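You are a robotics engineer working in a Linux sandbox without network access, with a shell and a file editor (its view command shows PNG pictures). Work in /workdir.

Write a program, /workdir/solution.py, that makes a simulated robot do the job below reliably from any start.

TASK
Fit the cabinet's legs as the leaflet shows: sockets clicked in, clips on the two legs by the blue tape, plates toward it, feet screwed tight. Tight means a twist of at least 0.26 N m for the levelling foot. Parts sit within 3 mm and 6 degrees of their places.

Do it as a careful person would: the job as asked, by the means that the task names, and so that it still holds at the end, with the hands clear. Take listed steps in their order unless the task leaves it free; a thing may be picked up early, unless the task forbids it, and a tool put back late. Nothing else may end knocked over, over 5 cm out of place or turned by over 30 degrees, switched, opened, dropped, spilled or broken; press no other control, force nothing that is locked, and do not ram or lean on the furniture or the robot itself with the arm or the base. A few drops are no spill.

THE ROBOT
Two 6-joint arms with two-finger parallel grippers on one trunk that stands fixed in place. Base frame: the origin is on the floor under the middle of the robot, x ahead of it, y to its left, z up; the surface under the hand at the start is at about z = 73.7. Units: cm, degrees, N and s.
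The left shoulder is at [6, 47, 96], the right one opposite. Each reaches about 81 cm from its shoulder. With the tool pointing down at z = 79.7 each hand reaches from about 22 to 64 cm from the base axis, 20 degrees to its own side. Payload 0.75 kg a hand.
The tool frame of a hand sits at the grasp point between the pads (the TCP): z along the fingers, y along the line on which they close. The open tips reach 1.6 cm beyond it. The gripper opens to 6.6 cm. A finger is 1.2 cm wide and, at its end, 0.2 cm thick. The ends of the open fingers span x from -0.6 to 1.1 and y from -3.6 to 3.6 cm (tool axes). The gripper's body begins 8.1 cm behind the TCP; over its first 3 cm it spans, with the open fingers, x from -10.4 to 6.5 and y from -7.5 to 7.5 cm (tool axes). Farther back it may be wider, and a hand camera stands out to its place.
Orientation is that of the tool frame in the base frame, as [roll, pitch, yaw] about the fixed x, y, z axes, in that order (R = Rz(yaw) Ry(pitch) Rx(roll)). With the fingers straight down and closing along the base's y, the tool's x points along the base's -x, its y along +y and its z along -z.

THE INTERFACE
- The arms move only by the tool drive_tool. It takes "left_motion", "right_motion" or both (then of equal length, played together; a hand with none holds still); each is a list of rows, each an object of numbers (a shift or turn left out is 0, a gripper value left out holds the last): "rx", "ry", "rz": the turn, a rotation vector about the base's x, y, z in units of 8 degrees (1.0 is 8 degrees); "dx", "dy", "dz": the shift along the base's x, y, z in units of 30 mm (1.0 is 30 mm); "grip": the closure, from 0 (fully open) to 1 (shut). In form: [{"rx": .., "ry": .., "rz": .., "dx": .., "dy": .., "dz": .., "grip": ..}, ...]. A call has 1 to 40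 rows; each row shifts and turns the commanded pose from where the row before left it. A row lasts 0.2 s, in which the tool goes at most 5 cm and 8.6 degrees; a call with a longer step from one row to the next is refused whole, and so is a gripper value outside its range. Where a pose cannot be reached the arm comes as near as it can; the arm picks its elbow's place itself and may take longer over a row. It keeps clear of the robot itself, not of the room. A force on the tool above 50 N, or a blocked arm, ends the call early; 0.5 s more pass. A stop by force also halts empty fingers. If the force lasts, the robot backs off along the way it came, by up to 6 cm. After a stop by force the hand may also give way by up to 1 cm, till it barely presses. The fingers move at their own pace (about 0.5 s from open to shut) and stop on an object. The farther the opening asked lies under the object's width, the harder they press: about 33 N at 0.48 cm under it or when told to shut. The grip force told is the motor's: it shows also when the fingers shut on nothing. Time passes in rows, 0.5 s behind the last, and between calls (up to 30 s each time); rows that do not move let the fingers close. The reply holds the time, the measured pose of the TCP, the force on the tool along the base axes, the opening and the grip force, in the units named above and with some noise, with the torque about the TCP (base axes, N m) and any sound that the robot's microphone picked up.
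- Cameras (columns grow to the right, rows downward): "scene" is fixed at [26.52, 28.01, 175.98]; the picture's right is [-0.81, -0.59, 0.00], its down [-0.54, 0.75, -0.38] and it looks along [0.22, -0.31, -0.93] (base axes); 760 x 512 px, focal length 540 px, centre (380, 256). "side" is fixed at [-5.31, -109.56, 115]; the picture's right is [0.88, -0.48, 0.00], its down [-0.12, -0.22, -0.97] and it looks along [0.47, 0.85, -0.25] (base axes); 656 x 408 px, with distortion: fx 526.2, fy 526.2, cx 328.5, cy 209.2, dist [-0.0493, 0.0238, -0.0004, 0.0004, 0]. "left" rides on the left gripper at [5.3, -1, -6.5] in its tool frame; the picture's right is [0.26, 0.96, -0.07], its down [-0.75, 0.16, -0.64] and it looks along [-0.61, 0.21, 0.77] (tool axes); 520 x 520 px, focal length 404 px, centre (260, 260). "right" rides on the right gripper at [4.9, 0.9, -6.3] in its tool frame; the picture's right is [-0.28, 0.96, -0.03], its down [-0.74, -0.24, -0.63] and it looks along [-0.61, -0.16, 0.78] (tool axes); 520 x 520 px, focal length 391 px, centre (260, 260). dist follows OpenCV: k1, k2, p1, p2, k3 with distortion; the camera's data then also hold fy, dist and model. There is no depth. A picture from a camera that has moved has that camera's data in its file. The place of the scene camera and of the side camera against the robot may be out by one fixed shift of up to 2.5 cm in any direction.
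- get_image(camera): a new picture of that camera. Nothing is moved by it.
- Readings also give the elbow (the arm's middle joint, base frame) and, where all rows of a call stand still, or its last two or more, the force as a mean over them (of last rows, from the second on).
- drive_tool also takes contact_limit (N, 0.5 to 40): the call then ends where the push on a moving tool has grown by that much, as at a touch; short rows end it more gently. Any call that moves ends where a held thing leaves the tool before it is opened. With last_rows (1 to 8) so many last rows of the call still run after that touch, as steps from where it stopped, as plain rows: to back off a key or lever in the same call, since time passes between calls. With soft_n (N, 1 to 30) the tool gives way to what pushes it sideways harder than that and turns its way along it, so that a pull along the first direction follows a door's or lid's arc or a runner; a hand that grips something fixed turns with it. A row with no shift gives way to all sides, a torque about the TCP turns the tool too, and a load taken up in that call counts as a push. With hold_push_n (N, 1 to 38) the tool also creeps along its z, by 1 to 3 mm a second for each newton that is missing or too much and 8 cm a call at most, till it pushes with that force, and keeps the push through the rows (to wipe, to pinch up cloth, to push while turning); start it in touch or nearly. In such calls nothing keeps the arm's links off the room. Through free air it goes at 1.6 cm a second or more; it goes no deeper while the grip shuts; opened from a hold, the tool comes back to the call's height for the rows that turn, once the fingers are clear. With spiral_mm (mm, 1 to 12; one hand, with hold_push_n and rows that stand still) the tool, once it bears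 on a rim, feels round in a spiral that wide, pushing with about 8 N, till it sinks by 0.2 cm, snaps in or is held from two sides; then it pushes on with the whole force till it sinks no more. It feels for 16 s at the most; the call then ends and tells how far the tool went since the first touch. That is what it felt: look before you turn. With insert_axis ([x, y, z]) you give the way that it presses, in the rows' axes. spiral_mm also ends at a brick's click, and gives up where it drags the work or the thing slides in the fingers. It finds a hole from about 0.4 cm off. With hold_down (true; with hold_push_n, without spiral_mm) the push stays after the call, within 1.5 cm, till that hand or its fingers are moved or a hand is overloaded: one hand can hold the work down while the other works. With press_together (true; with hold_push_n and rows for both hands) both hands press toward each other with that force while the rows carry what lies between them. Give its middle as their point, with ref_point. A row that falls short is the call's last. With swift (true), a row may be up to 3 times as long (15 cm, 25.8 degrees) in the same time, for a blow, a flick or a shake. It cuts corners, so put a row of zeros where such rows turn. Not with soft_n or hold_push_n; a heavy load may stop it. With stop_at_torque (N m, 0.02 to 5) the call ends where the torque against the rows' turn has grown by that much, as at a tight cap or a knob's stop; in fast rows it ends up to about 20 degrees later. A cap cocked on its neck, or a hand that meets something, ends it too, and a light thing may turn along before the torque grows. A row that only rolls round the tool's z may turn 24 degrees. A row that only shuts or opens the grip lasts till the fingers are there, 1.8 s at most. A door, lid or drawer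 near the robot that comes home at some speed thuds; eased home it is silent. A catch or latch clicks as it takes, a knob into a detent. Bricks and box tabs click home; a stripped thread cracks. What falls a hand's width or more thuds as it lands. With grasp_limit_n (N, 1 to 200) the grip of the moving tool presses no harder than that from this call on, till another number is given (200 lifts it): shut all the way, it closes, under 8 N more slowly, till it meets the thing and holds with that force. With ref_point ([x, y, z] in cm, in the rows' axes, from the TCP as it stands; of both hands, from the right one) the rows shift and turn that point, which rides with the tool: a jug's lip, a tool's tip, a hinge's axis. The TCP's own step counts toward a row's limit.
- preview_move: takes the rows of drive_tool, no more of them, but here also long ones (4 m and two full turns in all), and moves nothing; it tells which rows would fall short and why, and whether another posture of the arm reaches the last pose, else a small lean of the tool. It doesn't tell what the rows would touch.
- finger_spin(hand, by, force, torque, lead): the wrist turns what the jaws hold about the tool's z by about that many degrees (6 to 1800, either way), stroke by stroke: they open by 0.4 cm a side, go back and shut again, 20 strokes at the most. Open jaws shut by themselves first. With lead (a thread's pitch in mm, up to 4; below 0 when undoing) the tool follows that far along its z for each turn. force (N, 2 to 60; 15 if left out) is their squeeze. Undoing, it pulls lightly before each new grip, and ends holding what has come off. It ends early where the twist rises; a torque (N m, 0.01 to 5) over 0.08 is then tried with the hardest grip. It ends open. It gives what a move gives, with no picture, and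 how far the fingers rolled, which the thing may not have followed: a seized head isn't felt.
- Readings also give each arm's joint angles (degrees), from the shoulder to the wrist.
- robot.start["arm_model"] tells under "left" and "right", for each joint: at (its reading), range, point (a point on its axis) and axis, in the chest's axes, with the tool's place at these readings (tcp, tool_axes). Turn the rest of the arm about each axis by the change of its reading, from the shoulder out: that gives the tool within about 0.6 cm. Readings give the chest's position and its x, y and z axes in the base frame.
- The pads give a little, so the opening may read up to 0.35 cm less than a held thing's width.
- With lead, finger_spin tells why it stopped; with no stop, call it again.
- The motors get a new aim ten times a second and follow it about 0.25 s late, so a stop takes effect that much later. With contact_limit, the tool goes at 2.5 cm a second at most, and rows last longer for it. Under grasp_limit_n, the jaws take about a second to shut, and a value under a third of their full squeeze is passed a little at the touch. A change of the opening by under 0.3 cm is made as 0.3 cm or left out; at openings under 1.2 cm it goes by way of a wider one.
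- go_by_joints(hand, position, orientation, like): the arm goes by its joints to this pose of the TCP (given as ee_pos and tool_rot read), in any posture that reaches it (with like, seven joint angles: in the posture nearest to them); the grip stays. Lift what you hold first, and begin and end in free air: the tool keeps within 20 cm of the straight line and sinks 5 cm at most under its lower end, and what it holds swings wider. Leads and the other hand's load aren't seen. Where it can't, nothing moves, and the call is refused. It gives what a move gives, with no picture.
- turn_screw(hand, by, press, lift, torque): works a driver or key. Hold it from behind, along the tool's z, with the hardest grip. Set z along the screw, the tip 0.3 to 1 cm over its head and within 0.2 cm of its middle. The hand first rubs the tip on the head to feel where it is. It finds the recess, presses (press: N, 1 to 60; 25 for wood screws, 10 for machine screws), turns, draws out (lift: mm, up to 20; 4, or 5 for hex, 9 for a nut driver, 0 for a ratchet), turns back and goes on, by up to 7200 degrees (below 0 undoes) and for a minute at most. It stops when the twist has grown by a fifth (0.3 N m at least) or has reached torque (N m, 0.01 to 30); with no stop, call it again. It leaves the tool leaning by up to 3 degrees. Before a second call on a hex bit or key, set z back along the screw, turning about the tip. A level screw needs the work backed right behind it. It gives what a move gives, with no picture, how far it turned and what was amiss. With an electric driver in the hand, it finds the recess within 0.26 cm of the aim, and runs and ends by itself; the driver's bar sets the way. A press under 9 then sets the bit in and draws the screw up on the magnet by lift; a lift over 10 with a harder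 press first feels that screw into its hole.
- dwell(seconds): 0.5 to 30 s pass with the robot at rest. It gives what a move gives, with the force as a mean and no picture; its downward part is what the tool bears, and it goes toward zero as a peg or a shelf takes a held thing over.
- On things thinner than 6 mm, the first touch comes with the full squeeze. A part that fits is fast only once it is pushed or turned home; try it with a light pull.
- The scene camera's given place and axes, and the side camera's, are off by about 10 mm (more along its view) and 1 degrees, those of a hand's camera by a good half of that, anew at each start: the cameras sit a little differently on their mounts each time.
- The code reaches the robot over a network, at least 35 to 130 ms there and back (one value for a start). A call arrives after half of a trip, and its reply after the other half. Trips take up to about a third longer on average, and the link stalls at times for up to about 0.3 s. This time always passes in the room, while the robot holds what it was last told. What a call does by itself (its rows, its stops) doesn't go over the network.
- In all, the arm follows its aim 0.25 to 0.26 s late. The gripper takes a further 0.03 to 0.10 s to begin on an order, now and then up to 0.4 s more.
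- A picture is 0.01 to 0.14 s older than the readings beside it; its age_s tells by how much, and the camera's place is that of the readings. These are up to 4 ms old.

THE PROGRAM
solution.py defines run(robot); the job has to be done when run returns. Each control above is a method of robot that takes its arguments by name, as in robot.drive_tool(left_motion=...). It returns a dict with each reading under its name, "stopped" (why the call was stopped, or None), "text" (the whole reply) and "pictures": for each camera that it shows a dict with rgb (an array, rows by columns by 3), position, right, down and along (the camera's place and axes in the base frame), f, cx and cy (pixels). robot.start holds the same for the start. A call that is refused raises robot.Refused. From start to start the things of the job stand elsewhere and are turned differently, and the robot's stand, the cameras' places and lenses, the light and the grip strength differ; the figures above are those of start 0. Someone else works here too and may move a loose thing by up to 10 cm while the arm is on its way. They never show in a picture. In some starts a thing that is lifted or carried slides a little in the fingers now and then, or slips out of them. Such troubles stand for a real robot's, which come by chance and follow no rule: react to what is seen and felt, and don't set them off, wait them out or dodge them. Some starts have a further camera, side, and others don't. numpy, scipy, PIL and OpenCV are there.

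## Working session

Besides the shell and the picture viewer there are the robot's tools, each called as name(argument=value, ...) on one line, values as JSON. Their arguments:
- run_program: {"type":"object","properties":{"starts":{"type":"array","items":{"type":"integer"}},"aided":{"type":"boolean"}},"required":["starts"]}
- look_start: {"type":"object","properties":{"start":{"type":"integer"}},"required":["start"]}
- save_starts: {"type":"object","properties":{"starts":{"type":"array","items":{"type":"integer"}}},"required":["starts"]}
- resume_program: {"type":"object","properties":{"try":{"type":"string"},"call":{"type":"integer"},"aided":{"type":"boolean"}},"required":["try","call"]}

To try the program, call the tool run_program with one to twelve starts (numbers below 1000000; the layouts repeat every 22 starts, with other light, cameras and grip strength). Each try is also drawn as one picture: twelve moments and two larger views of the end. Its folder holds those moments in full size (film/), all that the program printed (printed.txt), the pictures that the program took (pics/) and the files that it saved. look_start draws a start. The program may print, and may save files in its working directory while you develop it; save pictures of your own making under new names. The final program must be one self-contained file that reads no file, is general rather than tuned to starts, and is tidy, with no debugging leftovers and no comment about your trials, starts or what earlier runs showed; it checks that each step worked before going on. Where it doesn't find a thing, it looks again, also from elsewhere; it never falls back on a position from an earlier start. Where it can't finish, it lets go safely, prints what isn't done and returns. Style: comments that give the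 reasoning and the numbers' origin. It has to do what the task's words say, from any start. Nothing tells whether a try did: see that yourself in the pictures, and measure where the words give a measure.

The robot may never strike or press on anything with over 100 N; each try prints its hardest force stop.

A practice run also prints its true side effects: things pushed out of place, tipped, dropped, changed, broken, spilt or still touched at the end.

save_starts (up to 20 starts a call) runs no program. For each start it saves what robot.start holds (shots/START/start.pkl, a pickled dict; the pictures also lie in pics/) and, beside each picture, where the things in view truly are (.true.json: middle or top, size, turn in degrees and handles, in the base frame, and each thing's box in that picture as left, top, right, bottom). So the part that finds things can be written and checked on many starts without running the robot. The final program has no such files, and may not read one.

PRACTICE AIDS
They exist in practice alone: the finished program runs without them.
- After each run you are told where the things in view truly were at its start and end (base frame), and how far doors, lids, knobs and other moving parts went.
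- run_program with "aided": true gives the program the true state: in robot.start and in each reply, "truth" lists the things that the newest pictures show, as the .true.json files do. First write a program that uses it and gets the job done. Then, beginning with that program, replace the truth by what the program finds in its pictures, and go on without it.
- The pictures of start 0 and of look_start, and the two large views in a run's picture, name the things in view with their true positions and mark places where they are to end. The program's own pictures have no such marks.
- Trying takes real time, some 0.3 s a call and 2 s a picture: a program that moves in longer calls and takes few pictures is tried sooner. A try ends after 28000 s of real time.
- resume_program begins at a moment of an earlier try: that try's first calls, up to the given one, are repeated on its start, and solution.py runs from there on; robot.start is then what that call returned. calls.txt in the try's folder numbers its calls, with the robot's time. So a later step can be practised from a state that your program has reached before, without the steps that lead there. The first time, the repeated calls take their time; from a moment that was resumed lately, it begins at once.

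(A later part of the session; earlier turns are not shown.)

```bash
cd /workdir && wc -l src/*.py && cat src/80_job.py
```

```text
  112 src/10_geometry.py
  291 src/20_arm.py
  144 src/30_shapes.py
  203 src/40_vision.py
  129 src/45_finding.py
   56 src/50_calibration.py
  292 src/60_bench.py
  303 src/70_handling.py
  362 src/80_job.py
 1892 total
# ---------------------------------------------------------------------------
# The job
# ---------------------------------------------------------------------------

PITCH = 0.3  # of the foot's thread, cm a turn
# The twist read at the wrist when a foot counts as tight: the 0.26 N m asked for, the wrist's own
# friction (0.15 at most) and a margin. From about 0.8 N m on, the whole panel turns.
TIGHT = 0.55
BARELY_TIGHT = 0.46  # which has to do where the pads slip before that
PLUMB_REACH = 56.5  # from the shoulder, at which a plumb hand can still turn a foot
MOST_TURN = 24  # of the panel, which keeps this turn; a thing may end turned by 30 degrees
SLANT = 0.58  # sideways over forward, up to which the fingertips push an edge without slipping
FRONT = ("front left", "front right")


class Job(Hands):
    def __init__(self, robot):
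        super().__init__(robot)
        self.done, self.home = set(), None

    # Sliding the panel

    def stretch(self, poses):
        """How far the corners lie from their arms' shoulders at these panel poses, at the worst."""
        return np.max([norm((poses @ self.seat("socket", corner))[..., :2, 3] - self.arm_for(corner).shoulder[:2], axis=-1)
                       for corner in CORNERS], axis=0)

    def free_way(self, goal):
        """Whether the panel can slide straight to the goal without coming near anything."""
        rims = [along(slab(block.pose, *BOARDS[name][:2] * self.scale), 0.5)[0] for name, block in self.blocks.items()]
        rims += [body for part in self.loose if self.panel.outside(part.place) > 0 for body in part.bodies]
        points = np.vstack(rims + [np.zeros((1, 3))])
        gaps = [self.panel.at(between(self.panel.pose, goal, share)).outside(points).min()
                for share in np.linspace(0, 1, 9)]
        return min(gaps) > min(1.5, gaps[0] - 0.2)

    def effort(self, poses, start):
        """How far the panel's corners move between start and these poses, at the most."""
        corners = np.c_[slab(np.eye(4), *PANEL[:2] * self.scale), np.ones(4)].T
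        return norm((poses - start) @ corners, axis=-2).max(axis=-1)

    def inside_edge(self, poses, points):
        """How far these points of the panel are on the table's side of its edge, at the least."""
        return np.min([(inv(self.edge) @ poses @ frame(point))[:, 0, 3] for point in points], axis=0)

    def best_slide(self, poses, costs):
        goal = next((poses[i] for i in np.argsort(costs)[:3000] if self.free_way(poses[i])), self.panel.pose)
        log("slide", to_six(self.panel.pose), to_six(goal), self.stretch(goal))  #DEV
        return goal

    def near_pose(self):
        """Where the corners are best in reach, among the poses from which one push brings the panel back."""
        poses = np.array([shifted(turned(self.home, self.home[:3, 3], turn), shift)
                          for turn in range(-MOST_TURN, MOST_TURN + 1, 3) for shift in grid(24, 1.0)])
        back = (inv(poses) @ self.home)[:, :2, 3]
        # The front holes, where the pressing is done, stay over the table.
        holes = [self.seat("socket", corner)[:3, 3] for corner in FRONT]
        poses = poses[(self.inside_edge(poses, holes) > 0.5) & (np.abs(back[:, 0]) < SLANT * back[:, 1] + 3)]
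        return self.best_slide(poses, np.maximum(self.stretch(poses), PLUMB_REACH - 1)
                               + 0.05 * self.effort(poses, self.panel.pose))

    def draw_near(self):
        """The back corners lie up to 76 cm from the shoulders, too far to work at; so both hands
        draw the panel in by its front sockets."""
        self.survey()
        goal, holds = self.near_pose(), []
        if self.stretch(self.panel.pose) < max(self.stretch(goal) + 1, PLUMB_REACH):
            return
        for arm, corner in zip(self.arms, FRONT):
            poses = grasps(self.stack(corner)["socket"])
            # Square to the panel, the two hands (15 cm wide, 25 cm apart) are clear of each other.
            skew = np.abs(poses[:, :3, 1] @ self.panel.pose[:3, 1])
            costs = arm.strain(poses) + arm.strain(goal @ inv(self.panel.pose) @ poses) + np.where(skew < 0.3, 0, np.inf)
            if np.isinf(costs.min()):
                raise Trouble("the panel is out of reach")
            self.fly(arm, raised(poses[costs.argmin()], 6.0), OPENING)
            self.see_panel(self.view(arm))
            socket = self.stack(corner)["socket"]
            self.take_hold(arm, socket, grasps(socket, poses[costs.argmin()]))
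            arm.relax()
            holds.append(inv(self.panel.pose) @ arm.tool)
        start, aim = self.panel.pose, goal
        for _ in range(3):  # the soft arms trail by a centimetre or two, so what is left is added on
            count = int(min(self.effort(aim, start) / 0.8 + 3, 40))
            way = [between(start, aim, share) for share in np.linspace(0, 1, count)]
            rows = [arm.rows(arm.track([pose @ hold for pose in way], 1.5)) for arm, hold in zip(self.arms, holds)]
            if self.link.call("drive_tool", left_motion=rows[0], right_motion=rows[1])["stopped"]:
                self.arms[0].command = self.arms[1].command = None
                raise Stopped("the panel doesn't slide")
            left, right = (arm.tool[:3, 3] for arm in self.arms)
            yaw = heading(right - left) - heading((holds[1] - holds[0])[:3, 3])
            self.note_panel(upright((left + right - rot_z(yaw) @ (holds[0] + holds[1])[:3, 3]) / 2, yaw))
            log("  slid", to_six(inv(goal) @ self.panel.pose), *self.arms)  #DEV
            left_over = self.effort(self.panel.pose, goal)
            if left_over < 0.6:
                break
            start, aim = aim, between(aim, goal @ inv(self.panel.pose) @ aim, min(1, 2 / left_over))
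        for arm in self.arms:
            arm.relax()
        for arm in self.arms:
            self.let_go(arm)

    def put_back(self):
        """Pushes the panel back by its front edge. A pull on the legs would lever their sockets out."""
        for _ in range(4):
            self.survey()
            poses = np.array([self.panel.pose @ frame(shift) for shift in grid(24, 1.0) if abs(shift[0]) <= SLANT * shift[1]])
            inside = self.inside_edge(poses, slab(np.eye(4), *PANEL[:2] * self.scale))
            goal = self.best_slide(poses, norm((poses - self.home)[:, :3, 3], axis=1) + 3 * np.maximum(2.5 - inside, 0))
            if self.effort(goal, self.panel.pose) < 1.9:
                return
            self.shove(goal)
        raise Trouble("the panel doesn't go back")

    def shove(self, goal):
        """Both open fingers of one hand bear on the edge, in line with the panel's middle, so it doesn't turn."""
        shift = (inv(self.panel.pose) @ goal)[:3, 3]
        ahead, run_up = shift / shift[1], 1.2
        tips = -ahead * (PANEL[1] * self.scale + 0.6 + run_up) - UP * PANEL[2] * self.scale / 2
        way = np.array([between(self.panel.pose, goal, share) for share in np.linspace(0, 1.1, 8)])
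        holds = [frame(tips, leaning(90, lean)) @ frame(-UP * FINGER_REACH) for lean in range(0, 45, 6)]
        cost, arm, hold = min(((arm.strain(way @ hold).max(), arm, hold) for arm in self.arms for hold in holds
                               if self.room(self.panel.pose @ hold, OPENING, self.panel.place) > run_up + 1),
                              key=lambda offer: offer[0], default=(np.inf, None, None))
        if np.isinf(cost):
            raise Trouble("the panel's edge is out of reach")
        self.travel(arm, raised(self.panel.pose @ hold, 8.0), OPENING)
        panel = self.see_panel(self.view(arm))
        hold, end = panel @ hold, panel @ frame(shift + ahead * run_up) @ hold
        arm.move(hold, pace=1.5)
        arm.settle(hold, 0.1, tries=3)
        for force in (5.0, 8.0):  # it slides at about 5 N
            if (end - arm.tool)[:3, 3] @ unit((end - hold)[:3, 3]) > 1.0:
                arm.play(arm.track(arm.path([end], 0.6), force, unit((end - hold)[:3, 3])))
                log("  shoved", arm, end)  #DEV
        arm.relax()
        here = shifted(arm.tool, -panel[:3, 1])
        arm.move(here, raised(here, 6.0), pace=1.0)
        self.note_panel(goal)

    # Screwing

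    @staticmethod
    def swing(arm, pose, axis, sense):
        """How far the hand can carry on round a plumb axis from this pose."""
        angles = np.arange(0, 330, 4.0)
        twist = wrap(heading(pose[:3, 1]) - 90 - arm.outward(axis)) + sense * angles
        possible = np.isfinite(arm.strain(np.array([turned(pose, axis, sense * a) for a in angles]), 180))
        return angles[max(np.argmin(possible & (sense * twist < 160)) - 1, 0)]

    def stroke_start(self, arm, foot):
        """The grasp from which the longest stroke begins. Out of plumb reach, a leaning hand circles the foot."""
        best = 0, None
        for lean in (0, 10, 15, 20, 25, 30, 35):
            middle = raised(grasps(foot, frame(axes=leaning(arm.outward(foot.place), lean))), -0.3)
            half = min(self.swing(arm, middle, foot.place, sense) for sense in (1, -1))
            half = half if lean == 0 else min(half, 60)
            if half > best[0] + 4:
                best = half, turned(middle, foot.place, half)
        if best[1] is None:
            raise Trouble("the foot is out of reach")
        return best[1]

    def stroke(self, arm, foot, seat_level):
        """One clockwise stroke with the foot in the fingers. It ends early, and tells so, where the twist rises."""
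        start, lead = arm.tool, PITCH * self.scale / 360
        length, angles = self.swing(arm, start, foot.place, -1), [3.0]
        while angles[-1] < length:
            # The stop comes 0.25 s late and the twist grows by 0.15 N m a degree, so the end is taken slowly.
            angles.append(angles[-1] + (7.5 if foot.place[2] - seat_level - angles[-1] * lead > 0.22 else 3.0))
        poses, met = [raised(turned(start, foot.place, -angle), -angle * lead) for angle in angles], False
        while poses and not met:
            try:
                arm.play(arm.track(poses[:22], 3.0), stop_at_torque=0.2)
                poses, met = poses[22:], arm.twist > 0.3  # a rise in a call's last moment doesn't stop it
            except Stopped:
                met = True
        foot.pose = shifted(foot.pose, carry(arm.tool @ inv(start), foot.place) - foot.place)
        log("  stroke", (heading(start[:3, 1]) - heading(arm.tool[:3, 1]) + 10) % 360 - 10, foot.place - [0, 0, seat_level], arm, met)  #DEV
        return met

    def turn_back(self, arm, foot):
        """Opens, swings back round the foot to where a stroke begins, and shuts."""
        if arm.command is None:
            arm.set_grip(OPENING)
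            arm.jump(arm.tool)
        else:
            arm.relax()
            arm.set_grip(OPENING)
        here, start = arm.tool, self.stroke_start(arm, foot)
        back = (heading(start[:3, 1]) - heading(here[:3, 1]) + 20) % 360 - 20
        way = [turned(between(here, turned(start, foot.place, -back), min(3 * share, 1)), foot.place, back * share)
               for share in np.linspace(0, 1, int(abs(back) / 16) + 3)]
        arm.play(arm.track(way + [start]), swift=True)
        arm.settle(start, 0.08, tries=3)
        self.shut_on(arm, foot)

    def twist_tight(self, arm, foot):
        """Turns on by single degrees, and tells whether the foot got tight."""
        start, twists, tight = arm.tool, [], False
        while not tight and len(twists) < 20 and self.holds(arm, foot):
            arm.play(arm.track([turned(start, foot.place, -len(twists) - 1)], 3.0))
            twists.append(arm.twist)
            tight = twists[-1] >= TIGHT or np.sum(np.array(twists) >= BARELY_TIGHT) >= 3
        log("  twists", np.array(twists), arm, start)  #DEV
        # The twist has jammed the tenon in its socket; back in the middle of its play, the leg stands free.
        here = arm.tool
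        arm.play(arm.track([turned(here, foot.place, angle) for angle in (1.5, 3.0, 4.0)], 3.0))
        return tight

    def screw(self, arm, corner):
        """Screws down the foot that the fingers are shut on, stroke by stroke, until it is tight."""
        foot = self.stack(corner)["foot"]
        axis = carry(self.panel.pose, self.seat("foot", corner)[:3, 3])
        for _ in range(40):
            met = self.stroke(arm, foot, axis[2])
            if not self.holds(arm, foot):
                break
            axis[:2] += 0.5 * (foot.place - axis)[:2]  # the panel may creep
            foot.pose = upright([*axis[:2], max(foot.place[2], axis[2] - 0.1)], 0)
            self.fitted[corner]["foot"] = foot.at(inv(self.panel.pose) @ foot.pose)
            self.turn_back(arm, foot)
            if met and self.twist_tight(arm, foot):
                return
        raise Trouble("the foot doesn't get tight")

    # The steps

    def fetch(self, kind, corner):
        """Gets a part of this kind into the hand that serves the corner."""
        arm = self.arm_for(corner)
        goal = Thing(self.shapes[kind], self.panel.pose @ self.seat(kind, corner))
        parts = [part for part in self.loose if part.kind == kind]
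        if not parts:
            raise Trouble(f"no loose {kind} is to be seen")
        cost, part = min(((self.best_grasp(arm, part, goal)[0], part) for part in parts), key=lambda pair: pair[0])
        if cost > 9:  # as much as a lean of 35 degrees at both ends
            offers = [(self.best_grasp(giver, part)[0], giver, part) for part in parts
                      for giver in [min(self.arms, key=lambda arm: norm(arm.shoulder - part.place))]]
            # The awkward ones are handed over; that leaves the easy ones for the arm that fits them itself.
            cost, giver, part = min(offers, key=lambda offer: abs(offer[0] - 3.5))
            if np.isinf(cost):
                raise Trouble(f"no {kind} is within reach")
            part = self.hand_over(giver, part, arm, goal)
        self.pick(arm, part, goal)

    def take_again(self, arm, kind, corner):
        """Looks at a part that is on its corner already, and shuts the fingers on it."""
        part = self.stack(corner)[kind]
        grasp = self.best_grasp(arm, part, part.at(self.panel.pose @ self.seat(kind, corner)))[1]
        if grasp is None:
            raise Trouble(f"the {kind} is out of reach")
        self.travel(arm, raised(grasp, 6.0), OPENING)
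        if norm(self.check_seat(arm, kind, corner)[:2]) > 2:
            del self.fitted[corner][kind]
            raise Trouble(f"the {kind} isn't on its corner")
        part = self.stack(corner)[kind]
        self.take_hold(arm, part, grasps(part, grasp))
        arm.relax()
        return part

    def straighten(self, arm, part, corner):
        """Works a part that sits high, askew or turned down onto its seat."""
        seat = self.panel.pose @ self.seat(part.kind, corner)
        if part.kind != "clip":
            seat = upright(seat[:3, 3], yaw_of(part.pose))
        arm.load = part.at(inv(arm.tool) @ part.pose)
        try:
            tool = raised(seat, part.place[2] - seat[2, 3]) @ inv(arm.load.pose)
            arm.move(tool, pace=0.2)
            self.wiggle(arm, tool, 0.1, 1.5, 4.0)
            if part.kind == "foot":  # if its socket has come up, this clicks it in again
                for force in (12, 22, 32):
                    arm.push(arm.tool, force)
                arm.relax()
            else:
                self.press_home(arm, raised(seat, self.way_in(part.kind)) @ inv(arm.load.pose))
        finally:
            self.leave_load(arm, corner)

    def fit(self, kind, corner):
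        arm = self.arm_for(corner)
        if kind in self.fitted[corner]:
            self.link.heard = ""
            self.straighten(arm, self.take_again(arm, kind, corner), corner)
        else:
            self.fetch(kind, corner)
            self.insert(arm, corner)
            self.leave_load(arm, corner)
        if kind == "foot":
            self.screw(arm, corner)
        self.let_go(arm)
        x, y, z, tilt, turn = self.check_seat(arm, kind, corner)
        # The task allows 0.3 cm and 6 degrees; one picture tells the height only to about 0.15 cm.
        if not (kind == "socket" and self.clicked()) and (norm([x, y]) > 0.28 or abs(z) > 0.35 or max(tilt, abs(turn)) > 3.5):
            raise Trouble(f"the {kind} doesn't sit right")
        self.fitted[corner][kind].pose = self.seat(kind, corner)
        self.done.add((kind, corner))

    def recover(self):
        """After any trouble: frees the hands, looks at everything anew, and sets down what they hold."""
        for arm in self.arms:
            if arm.load and arm.gap < 0.8:
                arm.load = None
            if arm.command is not None:
                arm.relax()
            if not arm.load:
                arm.set_grip(OPENING)
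            if arm.command is None:
                arm.back_off(3.0)
        if self.panel:
            self.survey()
        for arm in self.arms:
            if arm.load:
                self.set_down(arm, self.best_stand(arm, arm, None), 15)

    def attempt(self, what, action, *arguments, tries=4):
        """Does a step, again after trouble. Tells whether it worked."""
        for count in range(tries):
            log("==", what, count)  #DEV
            try:
                if count or any(arm.load or arm.command is None for arm in self.arms):
                    self.recover()
                action(*arguments)
                return True
            except (Trouble, self.link.robot.Refused) as trouble:
                print(f"{what}: {trouble}")
        return False

    def work(self):
        for arm in self.arms:
            arm.jump(arm.tool)
        if self.attempt("calibrating", self.calibrate) and self.attempt("looking round", self.survey):
            self.home = self.panel.pose
            self.assemble()

    def assemble(self):
        for kind, corner in PLAN:
            if (kind, corner) in self.done:  #DEV
                continue  #DEV
            if kind != "socket" and ("socket" if kind == "leg" else "leg", corner) not in self.done:
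                continue
            if (kind, corner) == PLAN[2] and self.done >= set(PLAN[:2]):
                self.attempt("drawing the panel near", self.draw_near)
            self.attempt(f"{corner} {kind}", self.fit, kind, corner, tries=6)
        self.attempt("putting the panel back", self.put_back)


# The front sockets come first, as they are the handles for sliding the panel. Otherwise each
# step begins on the side where its parts lie, and at the back, so that the hand needn't reach over.
PLAN = ([("socket", corner) for corner in CORNERS]
        + [("leg", corner) for corner in ("back right", "front right", "back left", "front left")]
        + [("clip", corner) for corner in FRONT]
        + [("foot", corner) for corner in ("back right", "front right", "back left", "front left")])


def run(robot):
    job = Job(robot)
    job.work()
    job.attempt("clearing the hands", job.park, tries=2)
    undone = [f"{corner} {kind}" for kind, corner in PLAN if (kind, corner) not in job.done]
    print("Not done: " + ", ".join(undone) if undone else "All legs are fitted.")
```

```bash
cd /workdir && cat src/70_handling.py
```

```text
# ---------------------------------------------------------------------------
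# Handling the parts
# ---------------------------------------------------------------------------

# Heights on each kind: where the pads should bear, and how low the fingertips may come
# (clear of the socket's flange, and of what the clip and the foot lie on).
GRIPS = {"socket": (1.75, 0.75), "leg": (4.0, 2.5), "clip": (1.05, 0.35), "foot": (0.95, 0.3)}
LEEWAY = 2.0  # how much wider than a part the fingers open
# The push (N) that tries whether a part has found its hole, and how far it then sinks at least;
# on the rim it reads 0.25 at most. The socket's pegs are tight, and the foot soon meets its thread.
ENTRY = {"socket": (16.0, 0.35), "leg": (9.0, 0.38), "clip": (8.0, 0.35), "foot": (7.0, 0.2)}
LEANS = np.arange(0.0, 46.0, 4.0)
AZIMUTHS = np.arange(-180.0, 180.0, 10.0)
ATTITUDES = np.array([frame(axes=leaning(azimuth, lean)) for lean in LEANS for azimuth in AZIMUTHS])


def grasps(thing, attitudes=ATTITUDES):
    """Tool poses that hold an upright part. The fingers always close level, so a lean doesn't tip it."""
    bearing, lowest = np.array(GRIPS[thing.kind]) * thing.shape.scale
    poses, fingers = attitudes.copy(), attitudes[..., :3, 2]
    beyond = (bearing - lowest - 0.6 * norm(fingers[..., :2], axis=-1)) / -fingers[..., 2]
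    poses[..., :3, 3] = carry(thing.pose, UP * bearing) + fingers * (beyond - FINGER_REACH)[..., None]
    return poses


def alike(thing, step=None):
    """The poses in which the part would sit just the same."""
    period = step or thing.shape.period or 15
    return np.array([thing.pose @ upright((0, 0, 0), turn) for turn in range(0, 360, period)])


class Hands(Bench):
    # Planning

    def grasp_costs(self, arm, part, goal=None):
        """All grasps of the part, and their strain at the pick and, if there is one, at the goal."""
        poses = grasps(part)
        lift = frame(UP * 2.5)  # the way out of a hole or into one must be in reach, too
        costs = arm.strain(lift @ poses)
        if part.kind == "clip":  # the fingers must miss the plate
            costs += np.where(np.abs(poses[:, :3, 1] @ part.pose[:3, 1]) < 0.45,
                              3 * (poses[:, :3, 1] @ part.pose[:3, 1]) ** 2, np.inf)
        if part.kind == "leg":  # the tenon has to show: inside the picture, and not behind the leg's own rim
            cameras = poses @ arm.mount
            rays = unit(carry(part.pose, -UP * part.shape.stem) - cameras[:, :3, 3])
            above = np.degrees(np.arcsin(arm.upper_ray[1]) - np.arcsin((rays * cameras[:, :3, 1]).sum(axis=1)))
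            aslant = np.degrees(np.arccos(-rays[:, 2]))
            costs += (np.maximum(above + 8, 0) + 0.4 * np.maximum(28 - aslant, 0)) * (0.1 if goal is None else 1.0)
        if goal is not None:
            lift = frame(UP * (self.way_in(part.kind) + 0.5))
            costs += 1.5 * arm.strain((lift @ alike(goal) @ inv(part.pose))[:, None] @ poses).min(axis=0)
        return poses, costs

    def best_grasp(self, arm, part, goal=None):
        """(cost, tool pose) of the easiest grasp that has room; the cost is infinite if there is none."""
        poses, costs = self.grasp_costs(arm, part, goal)
        best = np.inf, None
        for i in np.argsort(costs):
            if costs[i] >= best[0]:
                break
            room = self.room(poses[i], part.shape.waist + LEEWAY, part.place)
            cost = costs[i] + 4 * max(1.0 - room, 0)
            if room > 0.1 and cost < best[0]:
                best = cost, poses[i]
        return best

    def way_in(self, kind):
        """How far a part sinks from its first touch to its seat."""
        return self.shapes["leg"].height if kind == "clip" else self.shapes[kind].stem

    def tool_for(self, arm, goal, step=None):
        """The easiest tool pose that brings the load to the goal, or to a pose that is as good."""
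        poses = alike(goal, step) @ inv(arm.load.pose)
        costs = arm.strain(frame(UP * 0.5) @ poses, 140, spare=0)
        if np.isinf(costs.min()):
            raise Trouble(f"the {goal.kind} can't be brought there as it is held")
        return poses[costs.argmin()]

    # Picking and setting down

    def close_look(self, arm, part, grasp):
        """Looks at a loose part from just over its grasp; if it isn't there, from higher up."""
        for distance, radius, least in ((12.5, 1.5, 0.55), (30.0, 13.0, 0.8)):
            pose = arm.looking(grasp[:3, :3], (part.place + part.top) / 2, distance + part.shape.height / 2)
            self.travel(arm, self.cleared(arm, raised(pose, max(part.top[2] + 3.5 - pose[2, 3], 0))), OPENING)
            view, others = self.view(arm), self.parts(but_near=part.place)
            seen = [thing for mark, thing in spot(view, part, radius, 1 if radius < 2 else 5, others)
                    if mark > least * SURE[part.kind]]
            if seen:
                thing = min(seen, key=lambda thing: norm(thing.place - part.place))
                if norm(thing.place - part.place) > 2 and part.sunk:
                    break  # its block has been moved, with all the others in it
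                if part.kind == "socket":
                    thing.pose = thing.pose @ upright((0, 0, 0), quarter_turns(thing, part))
                log("  look", distance, thing.place - part.place, thing)  #DEV
                return thing
        raise Trouble(f"the {part.kind} isn't where it was")

    def take_hold(self, arm, part, grasp):
        """From above the part: down round it, and shut."""
        above = raised(grasp, part.shape.height - GRIPS[part.kind][1] * self.scale + 0.8)
        arm.move(raised(above, max(arm.tool[2, 3] - above[2, 3], 0)), above, pace=2.5, grip=part.shape.waist + LEEWAY)
        arm.settle(above, 0.15, tries=3)
        arm.move(grasp, pace=1.0)
        arm.settle(grasp, 0.07, tries=4)
        log("  round", arm, grasp)  #DEV
        if norm(arm.tool[:3, 3] - grasp[:3, 3]) > 0.5:
            raise Trouble(f"the fingers don't get round the {part.kind}")
        self.shut_on(arm, part)

    def shut_on(self, arm, part):
        arm.set_grip(0)
        if not self.holds(arm, part):
            arm.set_grip(OPENING)
            raise Trouble(f"the fingers missed the {part.kind}")

    @staticmethod
    def holds(arm, part):
        return -0.55 < arm.gap - part.shape.waist < 0.25  # the pads give by up to 0.35

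    def pick(self, arm, part, goal=None):
        for _ in range(4):
            grasp = self.best_grasp(arm, part, goal)[1]
            if grasp is None:
                break
            seen = self.close_look(arm, part, grasp)
            near = norm(seen.place - part.place) < 2
            moved = self.standing(part.kind, seen.place, yaw_of(seen.pose))
            turn = abs(wrap(yaw_of(seen.pose) - yaw_of(part.pose))) if part.kind == "clip" else 0
            part.pose, part.sunk = (seen.pose, part.sunk) if near else (moved.pose, moved.sunk)
            grasp = grasps(part, grasp)
            if near and turn < 8 and arm.slack(raised(grasp, 2.5)) > 0:
                self.take_hold(arm, part, grasp)
                self.loose.remove(part)
                pose = inv(arm.tool) @ part.pose
                pose[1, 3] -= carry(pose, UP * GRIPS[part.kind][0] * self.scale)[1]  # the fingers centre it
                arm.load = Thing(part.shape, pose, sunk=False)
                arm.relax()
                arm.move(raised(arm.tool, 2.5), pace=0.6)
                self.check_load(arm)
                return
        raise Trouble(f"the {arm.side} hand can't get at the {part.kind}")

    @staticmethod
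    def let_go(arm):
        arm.relax()
        here, arm.load = arm.tool, None
        arm.set_grip(arm.gap + LEEWAY - 0.3)
        arm.move(raised(here, 3.0), arm.eased(raised(here, 6.0)), pace=1.5)

    def set_down(self, arm, pose, step=None):
        """Stands the load on its stem."""
        goal = arm.load.at(pose)
        self.look_with_load(arm, self.tool_for(arm, goal, step), goal.place - UP * goal.shape.stem)
        tool = self.tool_for(arm, goal, step)
        arm.move(raised(tool, 2.0), raised(tool, 0.4), pace=2.0)
        arm.settle(raised(tool, 0.4), 0.1, tries=3)
        arm.move(raised(tool, -0.1), pace=0.2)
        arm.push(raised(tool, -0.1), 2.0)
        log("  down", arm, tool)  #DEV
        here = arm.tool @ arm.load.pose
        part = self.standing(goal.kind, here[:3, 3], yaw_of(here))
        self.loose.append(part)
        self.let_go(arm)
        return part

    def hand_over(self, giver, part, taker, goal):
        """Stands a part on the panel where, and turned so that, the taker can best bring it to the goal."""
        self.pick(giver, part)
        return self.set_down(giver, self.best_stand(giver, taker, goal), 360 if part.shape.period else None)

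    def best_stand(self, giver, taker, goal):
        kind, best = giver.load.kind, (np.inf, None)
        for spot_on_panel in itertools.product((-5, -2.5, 0, 2.5, 5), (-10, -7, -3, 1, 5), [0]):
            place = carry(self.panel.pose, np.array(spot_on_panel) * self.scale)
            if any(norm((part.place - place)[:2]) < 8 for part in self.parts()):
                continue
            stands = alike(self.standing(kind, place, yaw_of(self.panel.pose)), 15)
            tools = stands @ inv(giver.load.pose)
            # Nearer the front, the print is behind the part, and a part that topples may fall off the table.
            costs = giver.strain(frame(UP * 1.0) @ tools) + 0.5 * (spot_on_panel[1] < -5)
            for i in np.argsort(costs)[:8]:
                part = giver.load.at(stands[i])
                if costs[i] < best[0]:
                    cost = costs[i] + self.grasp_costs(taker, part, goal)[1].min()
                    if cost < best[0] and self.room(tools[i], OPENING, place) > 1.0:
                        best = min(best, (costs[i] + self.best_grasp(taker, part, goal)[0], stands[i]),
                                   key=lambda pair: pair[0])
        if best[1] is None:
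            raise Trouble(f"there is no place to stand the {kind}")
        return best[1]

    # Fitting

    def aim_load(self, arm, corner):
        """The tool pose at which the load first touches its hole. Both are taken from one picture,
        so that what is left of the arm's errors drops out."""
        kind = arm.load.kind
        mouth = raised(self.seat(kind, corner), self.way_in(kind))
        goal = arm.load.at(self.panel.pose @ mouth)
        view, panel = self.look_with_load(arm, self.tool_for(arm, goal), goal.place - UP * goal.shape.stem)
        goal = upright(carry(panel, mouth[:3, 3]), yaw_of(panel))
        if kind in ("clip", "foot"):  # a leg has some play in its socket
            leg = self.fitted[corner]["leg"].at(panel @ self.seat("leg", corner))
            others = [part for part in self.parts() if part.kind != "leg"]
            fit = Fit(view, leg, (0.05, 0.05, 0.03, 1.5, 1.5, 0.1), others=others)
            log("  leg top", fit, fit.thing.top - leg.top)  #DEV
            if fit.support > 0.6:
                goal = shifted(goal, fit.thing.top - leg.top)
        return self.tool_for(arm, arm.load.at(goal))

    @staticmethod
    def sunk_by(arm, touch):
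        """How far the load has gone down since the tool had the pose of the first touch."""
        return (carry(touch, arm.load.place) - carry(arm.tool, arm.load.place))[2]

    @staticmethod
    def wiggle(arm, pose, radius, twist, force):
        """Bears down while the load goes once round a small circle and twists to and fro."""
        centre = carry(pose, arm.load.place)
        circle = [turned(shifted(pose, toward(angle) * radius), centre, twist * toward(3 * angle)[1])
                  for angle in range(0, 421, 30)]
        arm.play(arm.track(circle + [pose], force))

    def feel_in(self, arm, touch):
        """Sets the load on its hole and slides it in growing circles until it sinks. Tells whether it did.

        It slides under 4 N: more would drag the loose panel or swing the part in the fingers."""
        force, depth = ENTRY[arm.load.kind]
        arm.move(raised(touch, 2.0), raised(touch, 0.35), pace=2.0)
        arm.settle(raised(touch, 0.35), 0.05, carry(arm.load.pose, -UP * arm.load.shape.stem))
        arm.move(raised(touch, -0.05), pace=0.2)
        log("  touch", arm, touch)  #DEV
        for radius in (0.0, 0.08, 0.16, 0.24, 0.32):
            if radius:
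                self.wiggle(arm, raised(touch, -self.sunk_by(arm, touch)), radius, 14 * radius, 3.5)
            arm.push(raised(touch, -self.sunk_by(arm, touch)), force)
            log("  circle", radius, arm, touch)  #DEV
            if self.sunk_by(arm, touch) > depth:
                return True
        return False

    def press_home(self, arm, touch):
        """Pushes the entered load down to its seat, a socket until it clicks. Tells whether it got there."""
        kind, way, force = arm.load.kind, self.way_in(arm.load.kind), 3.0
        # A part that binds would throw the soft arm sideways, so the aim is never far ahead of it.
        while kind != "socket" and force < 16 and (before := self.sunk_by(arm, touch)) < way - 0.4:
            arm.move(raised(touch, -before - (0.5 if before < 3.5 else 0.8)), pace=0.5)
            if self.sunk_by(arm, touch) < before + 0.12:
                force += 1.5
                self.wiggle(arm, raised(touch, -before - 0.1), 0.1, 6.0 if kind == "clip" else 2.0, force)
            log("  down", force, arm, touch)  #DEV
        # The socket's snap takes up to 32 N, and the joints' friction reads as some newtons more.
        for force in range(18, 70, 5) if kind == "socket" else (4, 9):
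            if self.clicked() or arm.reading("force")[2] > 39:
                break
            arm.push(frame(arm.tool[:3, 3] - UP * 0.05, touch[:3, :3]), force)
            log("  press", force, arm, raised(touch, -way), self.link.heard)  #DEV
        return self.clicked() or -(0.12 if kind == "socket" else 0.3) < self.sunk_by(arm, touch) - way < 0.45

    def clicked(self):
        return any(sound in self.link.heard for sound in ("snap", "click"))

    def check_seat(self, arm, kind, corner):
        """Looks at a part on its corner, notes its pose, and returns how far it is off: x, y, z, tilt, turn."""
        view, seat = self.view(arm), self.seat(kind, corner)
        panel = self.see_panel(view)
        part = self.fitted[corner].pop(kind)
        # Once let go, it may have dropped to its seat.
        guesses = [panel @ pose @ upright((0, 0, 0), turn) for pose in (part.pose, seat)
                   for turn in (FLUTE_TURNS if kind in ("foot", "clip") else [0])]
        fit = max((Fit(view, part.at(pose), (0.3, 0.3, 0.3, 1.5, 1.5, 6.0), (14, 8, 5, 3, 3), self.parts())
                   for pose in guesses), key=lambda fit: fit.closeness)
        log("  seat", fit, to_six(inv(panel @ seat) @ fit.pose), fit.thing)  #DEV
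        if fit.support < 0.55:
            self.fitted[corner][kind] = part
            return np.full(5, np.inf)
        self.fitted[corner][kind] = part.at(inv(panel) @ fit.pose)
        off = inv(panel @ seat) @ fit.pose
        return np.r_[off[:3, 3], tilt_of(off), wrap(yaw_of(off)) if kind == "clip" else 0]

    def insert(self, arm, corner):
        """Brings the load to its seat; a foot only into the mouth of its thread."""
        kind = arm.load.kind
        for count in range(3):
            if count == 2 and kind == "socket":  # its pegs are hidden, and may lie the other way
                arm.load.pose = arm.load.pose @ upright((0, 0, 0), 90)
            touch = self.aim_load(arm, corner)
            self.link.heard = ""
            # A clip that binds is left on its leg, as it would pull the leg out.
            if self.feel_in(arm, touch) and (kind == "foot" or self.press_home(arm, touch) or kind == "clip"):
                return
            arm.relax()
            arm.move(raised(touch, 1.5), pace=0.3)
        raise Trouble(f"the {kind} doesn't go in")

    def leave_load(self, arm, corner):
        """Notes that the load is now on the corner."""
        pose = inv(self.panel.pose) @ arm.tool @ arm.load.pose
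        kind, arm.load = arm.load.kind, None
        self.fitted[corner][kind] = Thing(self.shapes[kind], pose)
```

```bash
cd /workdir && cat src/60_bench.py
```

```text
# ---------------------------------------------------------------------------
# The bench: what is where, and the looks that keep this true
# ---------------------------------------------------------------------------

STEPS = ("socket", "leg", "clip", "foot")  # the leaflet's order
# The least likeness in the scene picture, where clutter reaches 0.7 (0.4 for the clip's thin outline).
SURE = {"socket": 0.78, "leg": 0.72, "clip": 0.42, "foot": 0.8}
PANEL_DOUBT = (1.0, 1.0, 0.05, 0.2, 0.2, 3.0)


@functools.lru_cache
def hand_points(opening):
    """Points on the hand's underside: the fingers, the cross that its body forms, the camera."""
    half, points = opening / 2, []
    for share in np.linspace(0, 1, 12):
        width, thickness = 0.6 + 1.9 * share, min(0.3 + 4.8 * share, 4.2)
        finger = oblong(-width, width, half, half + thickness, 1.8 - 9.9 * share)
        points += [finger, finger * [1, -1, 1]]
    body = [oblong(-4, 4, -7.5, 7.5, -8.1), oblong(-10.4, 6.5, -2.5, 2.5, -8.1), oblong(4, 6.8, -2.3, 2.3, -5.4)]
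    return np.vstack(points + [along(face, 1.2)[0] for face in body])


class Bench:
    def __init__(self, robot):
        self.link = Link(robot)
        self.arms = [Arm(self.link, side) for side in ("left", "right")]
        self.shapes, self.panel, self.edge, self.scene_pose = None, None, None, None
        self.blocks, self.loose = {}, []
        self.fitted = {corner: {} for corner in CORNERS}  # by kind, with poses in the panel's frame

    @property
    def scale(self):
        return self.panel.shape.scale

    @property
    def table(self):
        return self.panel.place[2] - PANEL[2] * self.scale

    @property
    def boards(self):
        return [self.panel] + list(self.blocks.values())

    def stack(self, corner):
        return {kind: thing.at(self.panel.pose @ thing.pose) for kind, thing in self.fitted[corner].items()}

    def parts(self, but_near=None):
        """All parts on the bench, or those that don't stand at the given point."""
        parts = self.loose + [thing for corner in CORNERS for thing in self.stack(corner).values()]
        return [part for part in parts if but_near is None or norm((part.place - but_near)[:2]) > 2.5]

    def arm_for(self, corner):
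        return self.arms["right" in corner]

    def seat(self, kind, corner):
        """Where a part belongs, in the panel's frame."""
        height = {"socket": 0, "foot": self.shapes["socket"].height + self.shapes["leg"].height}
        return frame(np.array(CORNERS[corner]) * self.scale + UP * height.get(kind, self.shapes["socket"].height))

    def standing(self, kind, place, yaw):
        """A loose part upright at this place: in its block, or else on its stem."""
        board = next((board for board in self.boards if board.outside(place) < 0), None)
        sunk = board is not None and board.kind == HOMES.get(kind)
        level = (board.place[2] if board else self.table) + (0 if sunk else self.shapes[kind].stem)
        return Thing(self.shapes[kind], upright([*place[:2], level], yaw), sunk)

    # Getting about

    def room(self, pose, opening, at=None, load=None):
        """How far the hand and its load stay from everything, apart from what is at the point where they work."""
        points = hand_points(min(opening, OPENING))
        points = carry(pose, np.vstack([points] + ([body[::4] for body in load.bodies] if load else [])))
        gaps = [np.maximum(norm((points - other.place)[:, :2], axis=1) - other.shape.radius, points[:, 2] - other.top[2])
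                for other in self.parts(but_near=at)]
        gaps += [np.maximum(board.outside(points), points[:, 2] - board.place[2])
                 for board in self.boards if at is None or board.outside(at) > 0]
        return min([gap.min() for gap in gaps] + [9.0])

    def cleared(self, arm, pose):
        """The pose, raised until the open hand has room."""
        for _ in range(15):
            if self.room(arm.eased(pose), OPENING) < 1.2:
                pose = raised(pose, 1.0)
        return pose

    def travel(self, arm, goal, grip=None):
        """Goes up, over everything near the way, and down to the goal, with the other arm out of the way."""
        for other in self.arms:
            if other is not arm and norm(other.tool[:3, 3] - self.rest(other)[:3, 3]) > 6:
                self.fly(other, self.rest(other))
        self.fly(arm, goal, grip)

    def fly(self, arm, goal, grip=None):
        here = arm.tool
        way = np.linspace(here[:2, 3], goal[:2, 3], 30)
        tops = [part.top[2] for part in self.parts() if norm(way - part.place[:2], axis=1).min() < 11]
        hang = norm(carry(arm.load.pose, -UP * arm.load.shape.stem)) if arm.load else 2.0
        level = max(tops + [TABLE_GUESS + 4]) + hang + 2.5
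        if norm(way[-1] - way[0]) < 1.5:
            level = 0
        first, last = (arm.eased(raised(pose, max(level - pose[2, 3], 0))) for pose in (here, goal))
        arm.move(*arm.sweep(first, last), arm.eased(goal), pace=3.5 if arm.load else 4.3, grip=grip)

    @staticmethod
    def rest(arm):
        """Before its own shoulder, where it hides nothing from the scene camera."""
        return frame(arm.shoulder + [19, np.sign(arm.shoulder[1]) * 4, 5], DOWN)

    def park(self):
        for arm in self.arms:
            if arm.command is None:
                arm.back_off(3.0)
            if norm(arm.tool[:3, 3] - self.rest(arm)[:3, 3]) > 3:
                self.fly(arm, self.rest(arm))

    # Looking

    def view(self, arm, margin=0.06):
        return View(self.link.picture(arm.side), arm.tool @ arm.mount, finger_bodies(arm.tool, arm.gap, margin))

    def calibrate(self):
        self.park()
        picture = self.link.picture("scene")
        scene = View(picture, camera_pose(picture))
        rough = panel_by_its_tape(scene)
        if rough is None:
            raise Trouble("the panel isn't to be seen")
        calibration = Calibration(self.arms, *rough)
        calibration.misses(calibration.values)
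        for arm in self.arms:
            sights = 0
            for look in LOOKS:
                self.travel(arm, look_pose(arm, calibration.panel, look), OPENING)
                view = self.view(arm, 0.7)
                radius, turn = (10, 9) if sights == 0 else (5, 6)
                fit = find_panel(view, calibration.panel, radius, turn, (4, 4, 3, 4, 4, 5))
                log("cal", arm.side, look, fit, to_six(inv(calibration.panel.pose) @ fit.pose))  #DEV
                if fit.support > 0.85 and fit.count > 70:
                    calibration.add(arm, view, fit)
                    sights += 1
            if sights < 6:
                raise Trouble(f"the {arm.side} hand can't make out the panel")
        log("calibrated", calibration.values, calibration.misses(calibration.values)[41:].std())  #DEV
        if calibration.misses(calibration.values).std() > 3:
            raise Trouble("the looks at the panel disagree")
        self.panel = calibration.panel
        self.shapes = make_shapes(self.scale)
        # With the panel known, the scene camera's own error shows.
        eye = scene.pose[:3, 3]
        pose = frame(eye + (rough[0][:3, 3] - eye) * self.scale / rough[1], rough[0][:3, :3])
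        fit = Fit(scene, self.panel.at(pose), (3, 3, 3, 1, 1, 1), (4, 3, 2, 2))
        self.scene_pose = self.panel.pose @ inv(fit.pose) @ scene.pose

    def note_panel(self, pose):
        pose = upright([*pose[:2, 3], self.panel.place[2]], yaw_of(pose))
        for part in self.loose:
            if self.panel.outside(part.place) < 0:
                part.pose = pose @ inv(self.panel.pose) @ part.pose
        self.panel = self.panel.at(pose)

    def survey(self):
        """Finds the panel, the blocks and all loose parts anew, in the scene picture."""
        self.park()
        view = View(self.link.picture("scene"), self.scene_pose)
        known, self.loose = [part for part in self.loose if part.kind == "socket"], []
        fit = Fit(view, self.panel, PANEL_DOUBT, (4, 3, 2), self.parts())
        rough = panel_by_its_tape(view) if fit.support < 0.8 else None
        if rough:
            self.note_panel(rough[0])
            fit = Fit(view, self.panel, PANEL_DOUBT, (8, 5, 3, 2), self.parts())
        if fit.support < 0.6:
            raise Trouble("the panel isn't to be seen")
        self.note_panel(fit.pose)
        if self.edge is None:
            self.edge = table_edge(view, self.table, self.panel)
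        found = []
        for kind in ("socket", "clip", "leg", "foot"):  # a socket's hole is like a leg, a clip like a foot
            level = self.table + (BOARDS[HOMES[kind]][2] * self.scale if kind in HOMES else 0)
            for mark, thing in spot(view, Thing(self.shapes[kind], frame([np.mean(WORK_AREA), 0, level])), 66, 12):
                taken = any(norm((other.place - thing.place)[:2]) < 3.5 for other in found + self.parts())
                behind = view.read(view.mask([b for part in self.parts() for b in part.bodies]), view.project(thing.top))
                if mark > SURE[kind] and not taken and not behind and carry(inv(self.edge), thing.place)[0] > -2:
                    found.append(thing)
        for name in set(HOMES.values()):
            unseen = Thing(self.shapes[name], frame(UP * (self.table + BOARDS[name][2] * self.scale)))
            inside = [part for part in found if HOMES.get(part.kind) == name and self.panel.outside(part.place) > 0]
            block = find_block(view, self.blocks.pop(name, unseen), inside, found)
            if block:
                self.blocks[name] = block
        for thing in found:
            pixel, yaw = view.project(thing.top)[None], yaw_of(thing.pose)
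            part = self.standing(thing.kind, thing.place, yaw)
            if part.sunk:
                yaw = yaw_of(self.blocks[HOMES[thing.kind]].pose)
            elif part.kind == "socket" and known:
                yaw += quarter_turns(part, min(known, key=lambda other: norm(other.place - part.place)))
            self.loose.append(self.standing(thing.kind, view.on_level(pixel, part.top[2])[0], yaw))
        log("survey", self.edge[0, 3], yaw_of(self.edge), *self.boards, *self.loose)  #DEV

    def see_panel(self, view, others=()):
        """The panel's pose just as this view has it, so with the view's own small errors."""
        others = self.parts() + list(others)
        pose = self.with_sockets(view, Fit(view, self.panel, PANEL_DOUBT, (14, 8, 5, 3, 3), others), others, 0)
        if pose is None:
            pose = self.with_sockets(view, find_panel(view, self.panel, 3, 6, PANEL_DOUBT, others), others, 50)
        if pose is None:
            raise Trouble("the panel isn't where it was")
        self.note_panel(pose)
        return pose

    def with_sockets(self, view, fit, others, least):
        """Refines a fit of the panel by the sockets on it; from near by, they tell more than its edge.

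        Gives None if the picture speaks against it, or confirms fewer than the least number of points."""
        pose, weight, pull = fit.pose, fit.weight + np.diag(1 / np.square(PANEL_DOUBT)), np.zeros(6)
        fits = [fit]
        for stack in self.fitted.values():
            if "socket" in stack:
                socket = stack["socket"].at(pose @ stack["socket"].pose)
                rest = [other for other in others if other.kind != "socket" or norm(other.place - socket.place) > 4]
                fits.append(fit := Fit(view, socket, PANEL_DOUBT, (14, 8, 5, 3, 3), rest, about=pose))
                if fit.support > 0.75:
                    weight = weight + fit.weight
                    pull += fit.weight @ to_six(inv(pose) @ fit.pose @ inv(stack["socket"].pose))
        pose = pose @ from_six(np.linalg.solve(weight, pull))
        confirmed, count = sum(fit.support * fit.count for fit in fits), sum(fit.count for fit in fits if fit.count >= 12)
        log("  panel", *[f for f in fits if f.count], to_six(inv(self.panel.pose) @ pose), self.panel.at(pose))  #DEV
        return pose if confirmed >= max(0.7 * count, least) else None

    def look_with_load(self, arm, tool, target):
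        """Goes near the tool pose, to where the load doesn't hide the target, and sees the load and the panel.

        A dark load shows well only with the bare panel behind it."""
        view, best = View(self.link.robot.start["pictures"][arm.side], tool), (-np.inf, None)
        bodies = [body for part in self.parts() for body in part.bodies]
        ahead = unit(np.cross(tool[:3, 1], UP))
        least = min(self.room(raised(tool, 2.0), arm.gap, target, arm.load) - 0.2, 1.5)
        for forward, sideways, height in itertools.product((-6, -3, 0, 3), (-8, -5.5, -3, 0, 3, 5.5, 8), (3, 6, 9)):
            pose = shifted(tool, ahead * forward + tool[:3, 1] * sideways + UP * height)
            load = arm.load.at(pose @ arm.load.pose)
            view.pose = pose @ arm.mount
            hidden = view.mask(finger_bodies(pose, arm.gap, 0.1) + load.bodies, 6)
            worth = -view.read(hidden, view.project(target + disc(2.4, 0))).mean()
            if load.shape.tint == DARK:
                pixels = view.project(carry(load.pose, disc(2.0, -load.shape.stem)))
                off_panel = self.panel.outside(view.on_level(pixels, self.panel.place[2])) > 0
                worth -= 2 * np.mean(off_panel | view.read(view.mask(bodies), pixels))
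            worth -= 0.03 * norm([forward, sideways, height]) + max(1 - arm.slack(pose), 0)
            if worth > best[0]:  # the way on from there is straight
                room = min(self.room(between(pose, raised(tool, 2.0), share), arm.gap, target, arm.load)
                           for share in (0, 0.3, 0.6))
                best = max(best, (worth - 3 * max(least - room, 0), pose), key=lambda pair: pair[0])
        self.travel(arm, best[1])
        self.check_load(arm)
        view = self.view(arm)
        self.see_load(arm, view)
        return view, self.see_panel(view)

    @staticmethod
    def check_load(arm):
        if arm.gap < 0.8:
            kind, arm.load = arm.load.kind, None
            raise Trouble(f"the {kind} slipped out of the fingers")

    def see_load(self, arm, view):
        """Finds how the part lies in the fingers, where it may have slid or swung."""
        load = arm.load.at(arm.tool @ arm.load.pose)
        up, across = load.pose[:3, 2], arm.tool[:3, 1]
        ahead = unit(np.cross(across, up))
        grip = frame(carry(load.pose, UP * GRIPS[load.kind][0] * self.scale), np.c_[ahead, np.cross(up, ahead), up])
        doubt = (0.3, 0.15, 0.3, 1.5, 4.0, 25.0 if load.kind == "leg" else 4.0)
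        turns = {"leg": range(-45, 45, 15), "foot": FLUTE_TURNS}.get(load.kind, [0])  # only its tenon tells a leg's turn

        def best_fit(poses):
            return max((Fit(view, load.at(pose @ upright((0, 0, 0), turn)), doubt, (12, 8, 5, 3, 3),
                            about=pose @ inv(load.pose) @ grip) for pose in poses for turn in turns),
                       key=lambda fit: fit.closeness)

        fit = best_fit([load.pose])
        if fit.support < 0.85:
            swung = [load.at(grip @ frame(axes=rot_y(angle)) @ inv(grip) @ load.pose) for angle in range(-24, 25, 4)]
            slides = grid(1.5, 0.1) @ np.array([ahead, up, across])
            poses = [pose for guess in swung for pose in peaks(view, [guess], slides, 3.5, view.mask(view.cover), 1)]
            moved = best_fit(poses or [load.pose])
            if moved.closeness > fit.closeness + 0.08:
                fit = moved
        log("  load", fit, to_six(inv(grip) @ fit.pose @ inv(load.pose) @ grip), fit.thing)  #DEV
        if fit.support < 0.6:
            raise Trouble(f"the {load.kind} can't be made out in the fingers")
        arm.load = load.at(inv(arm.tool) @ fit.pose)
        view.cover += fit.thing.bodies
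```

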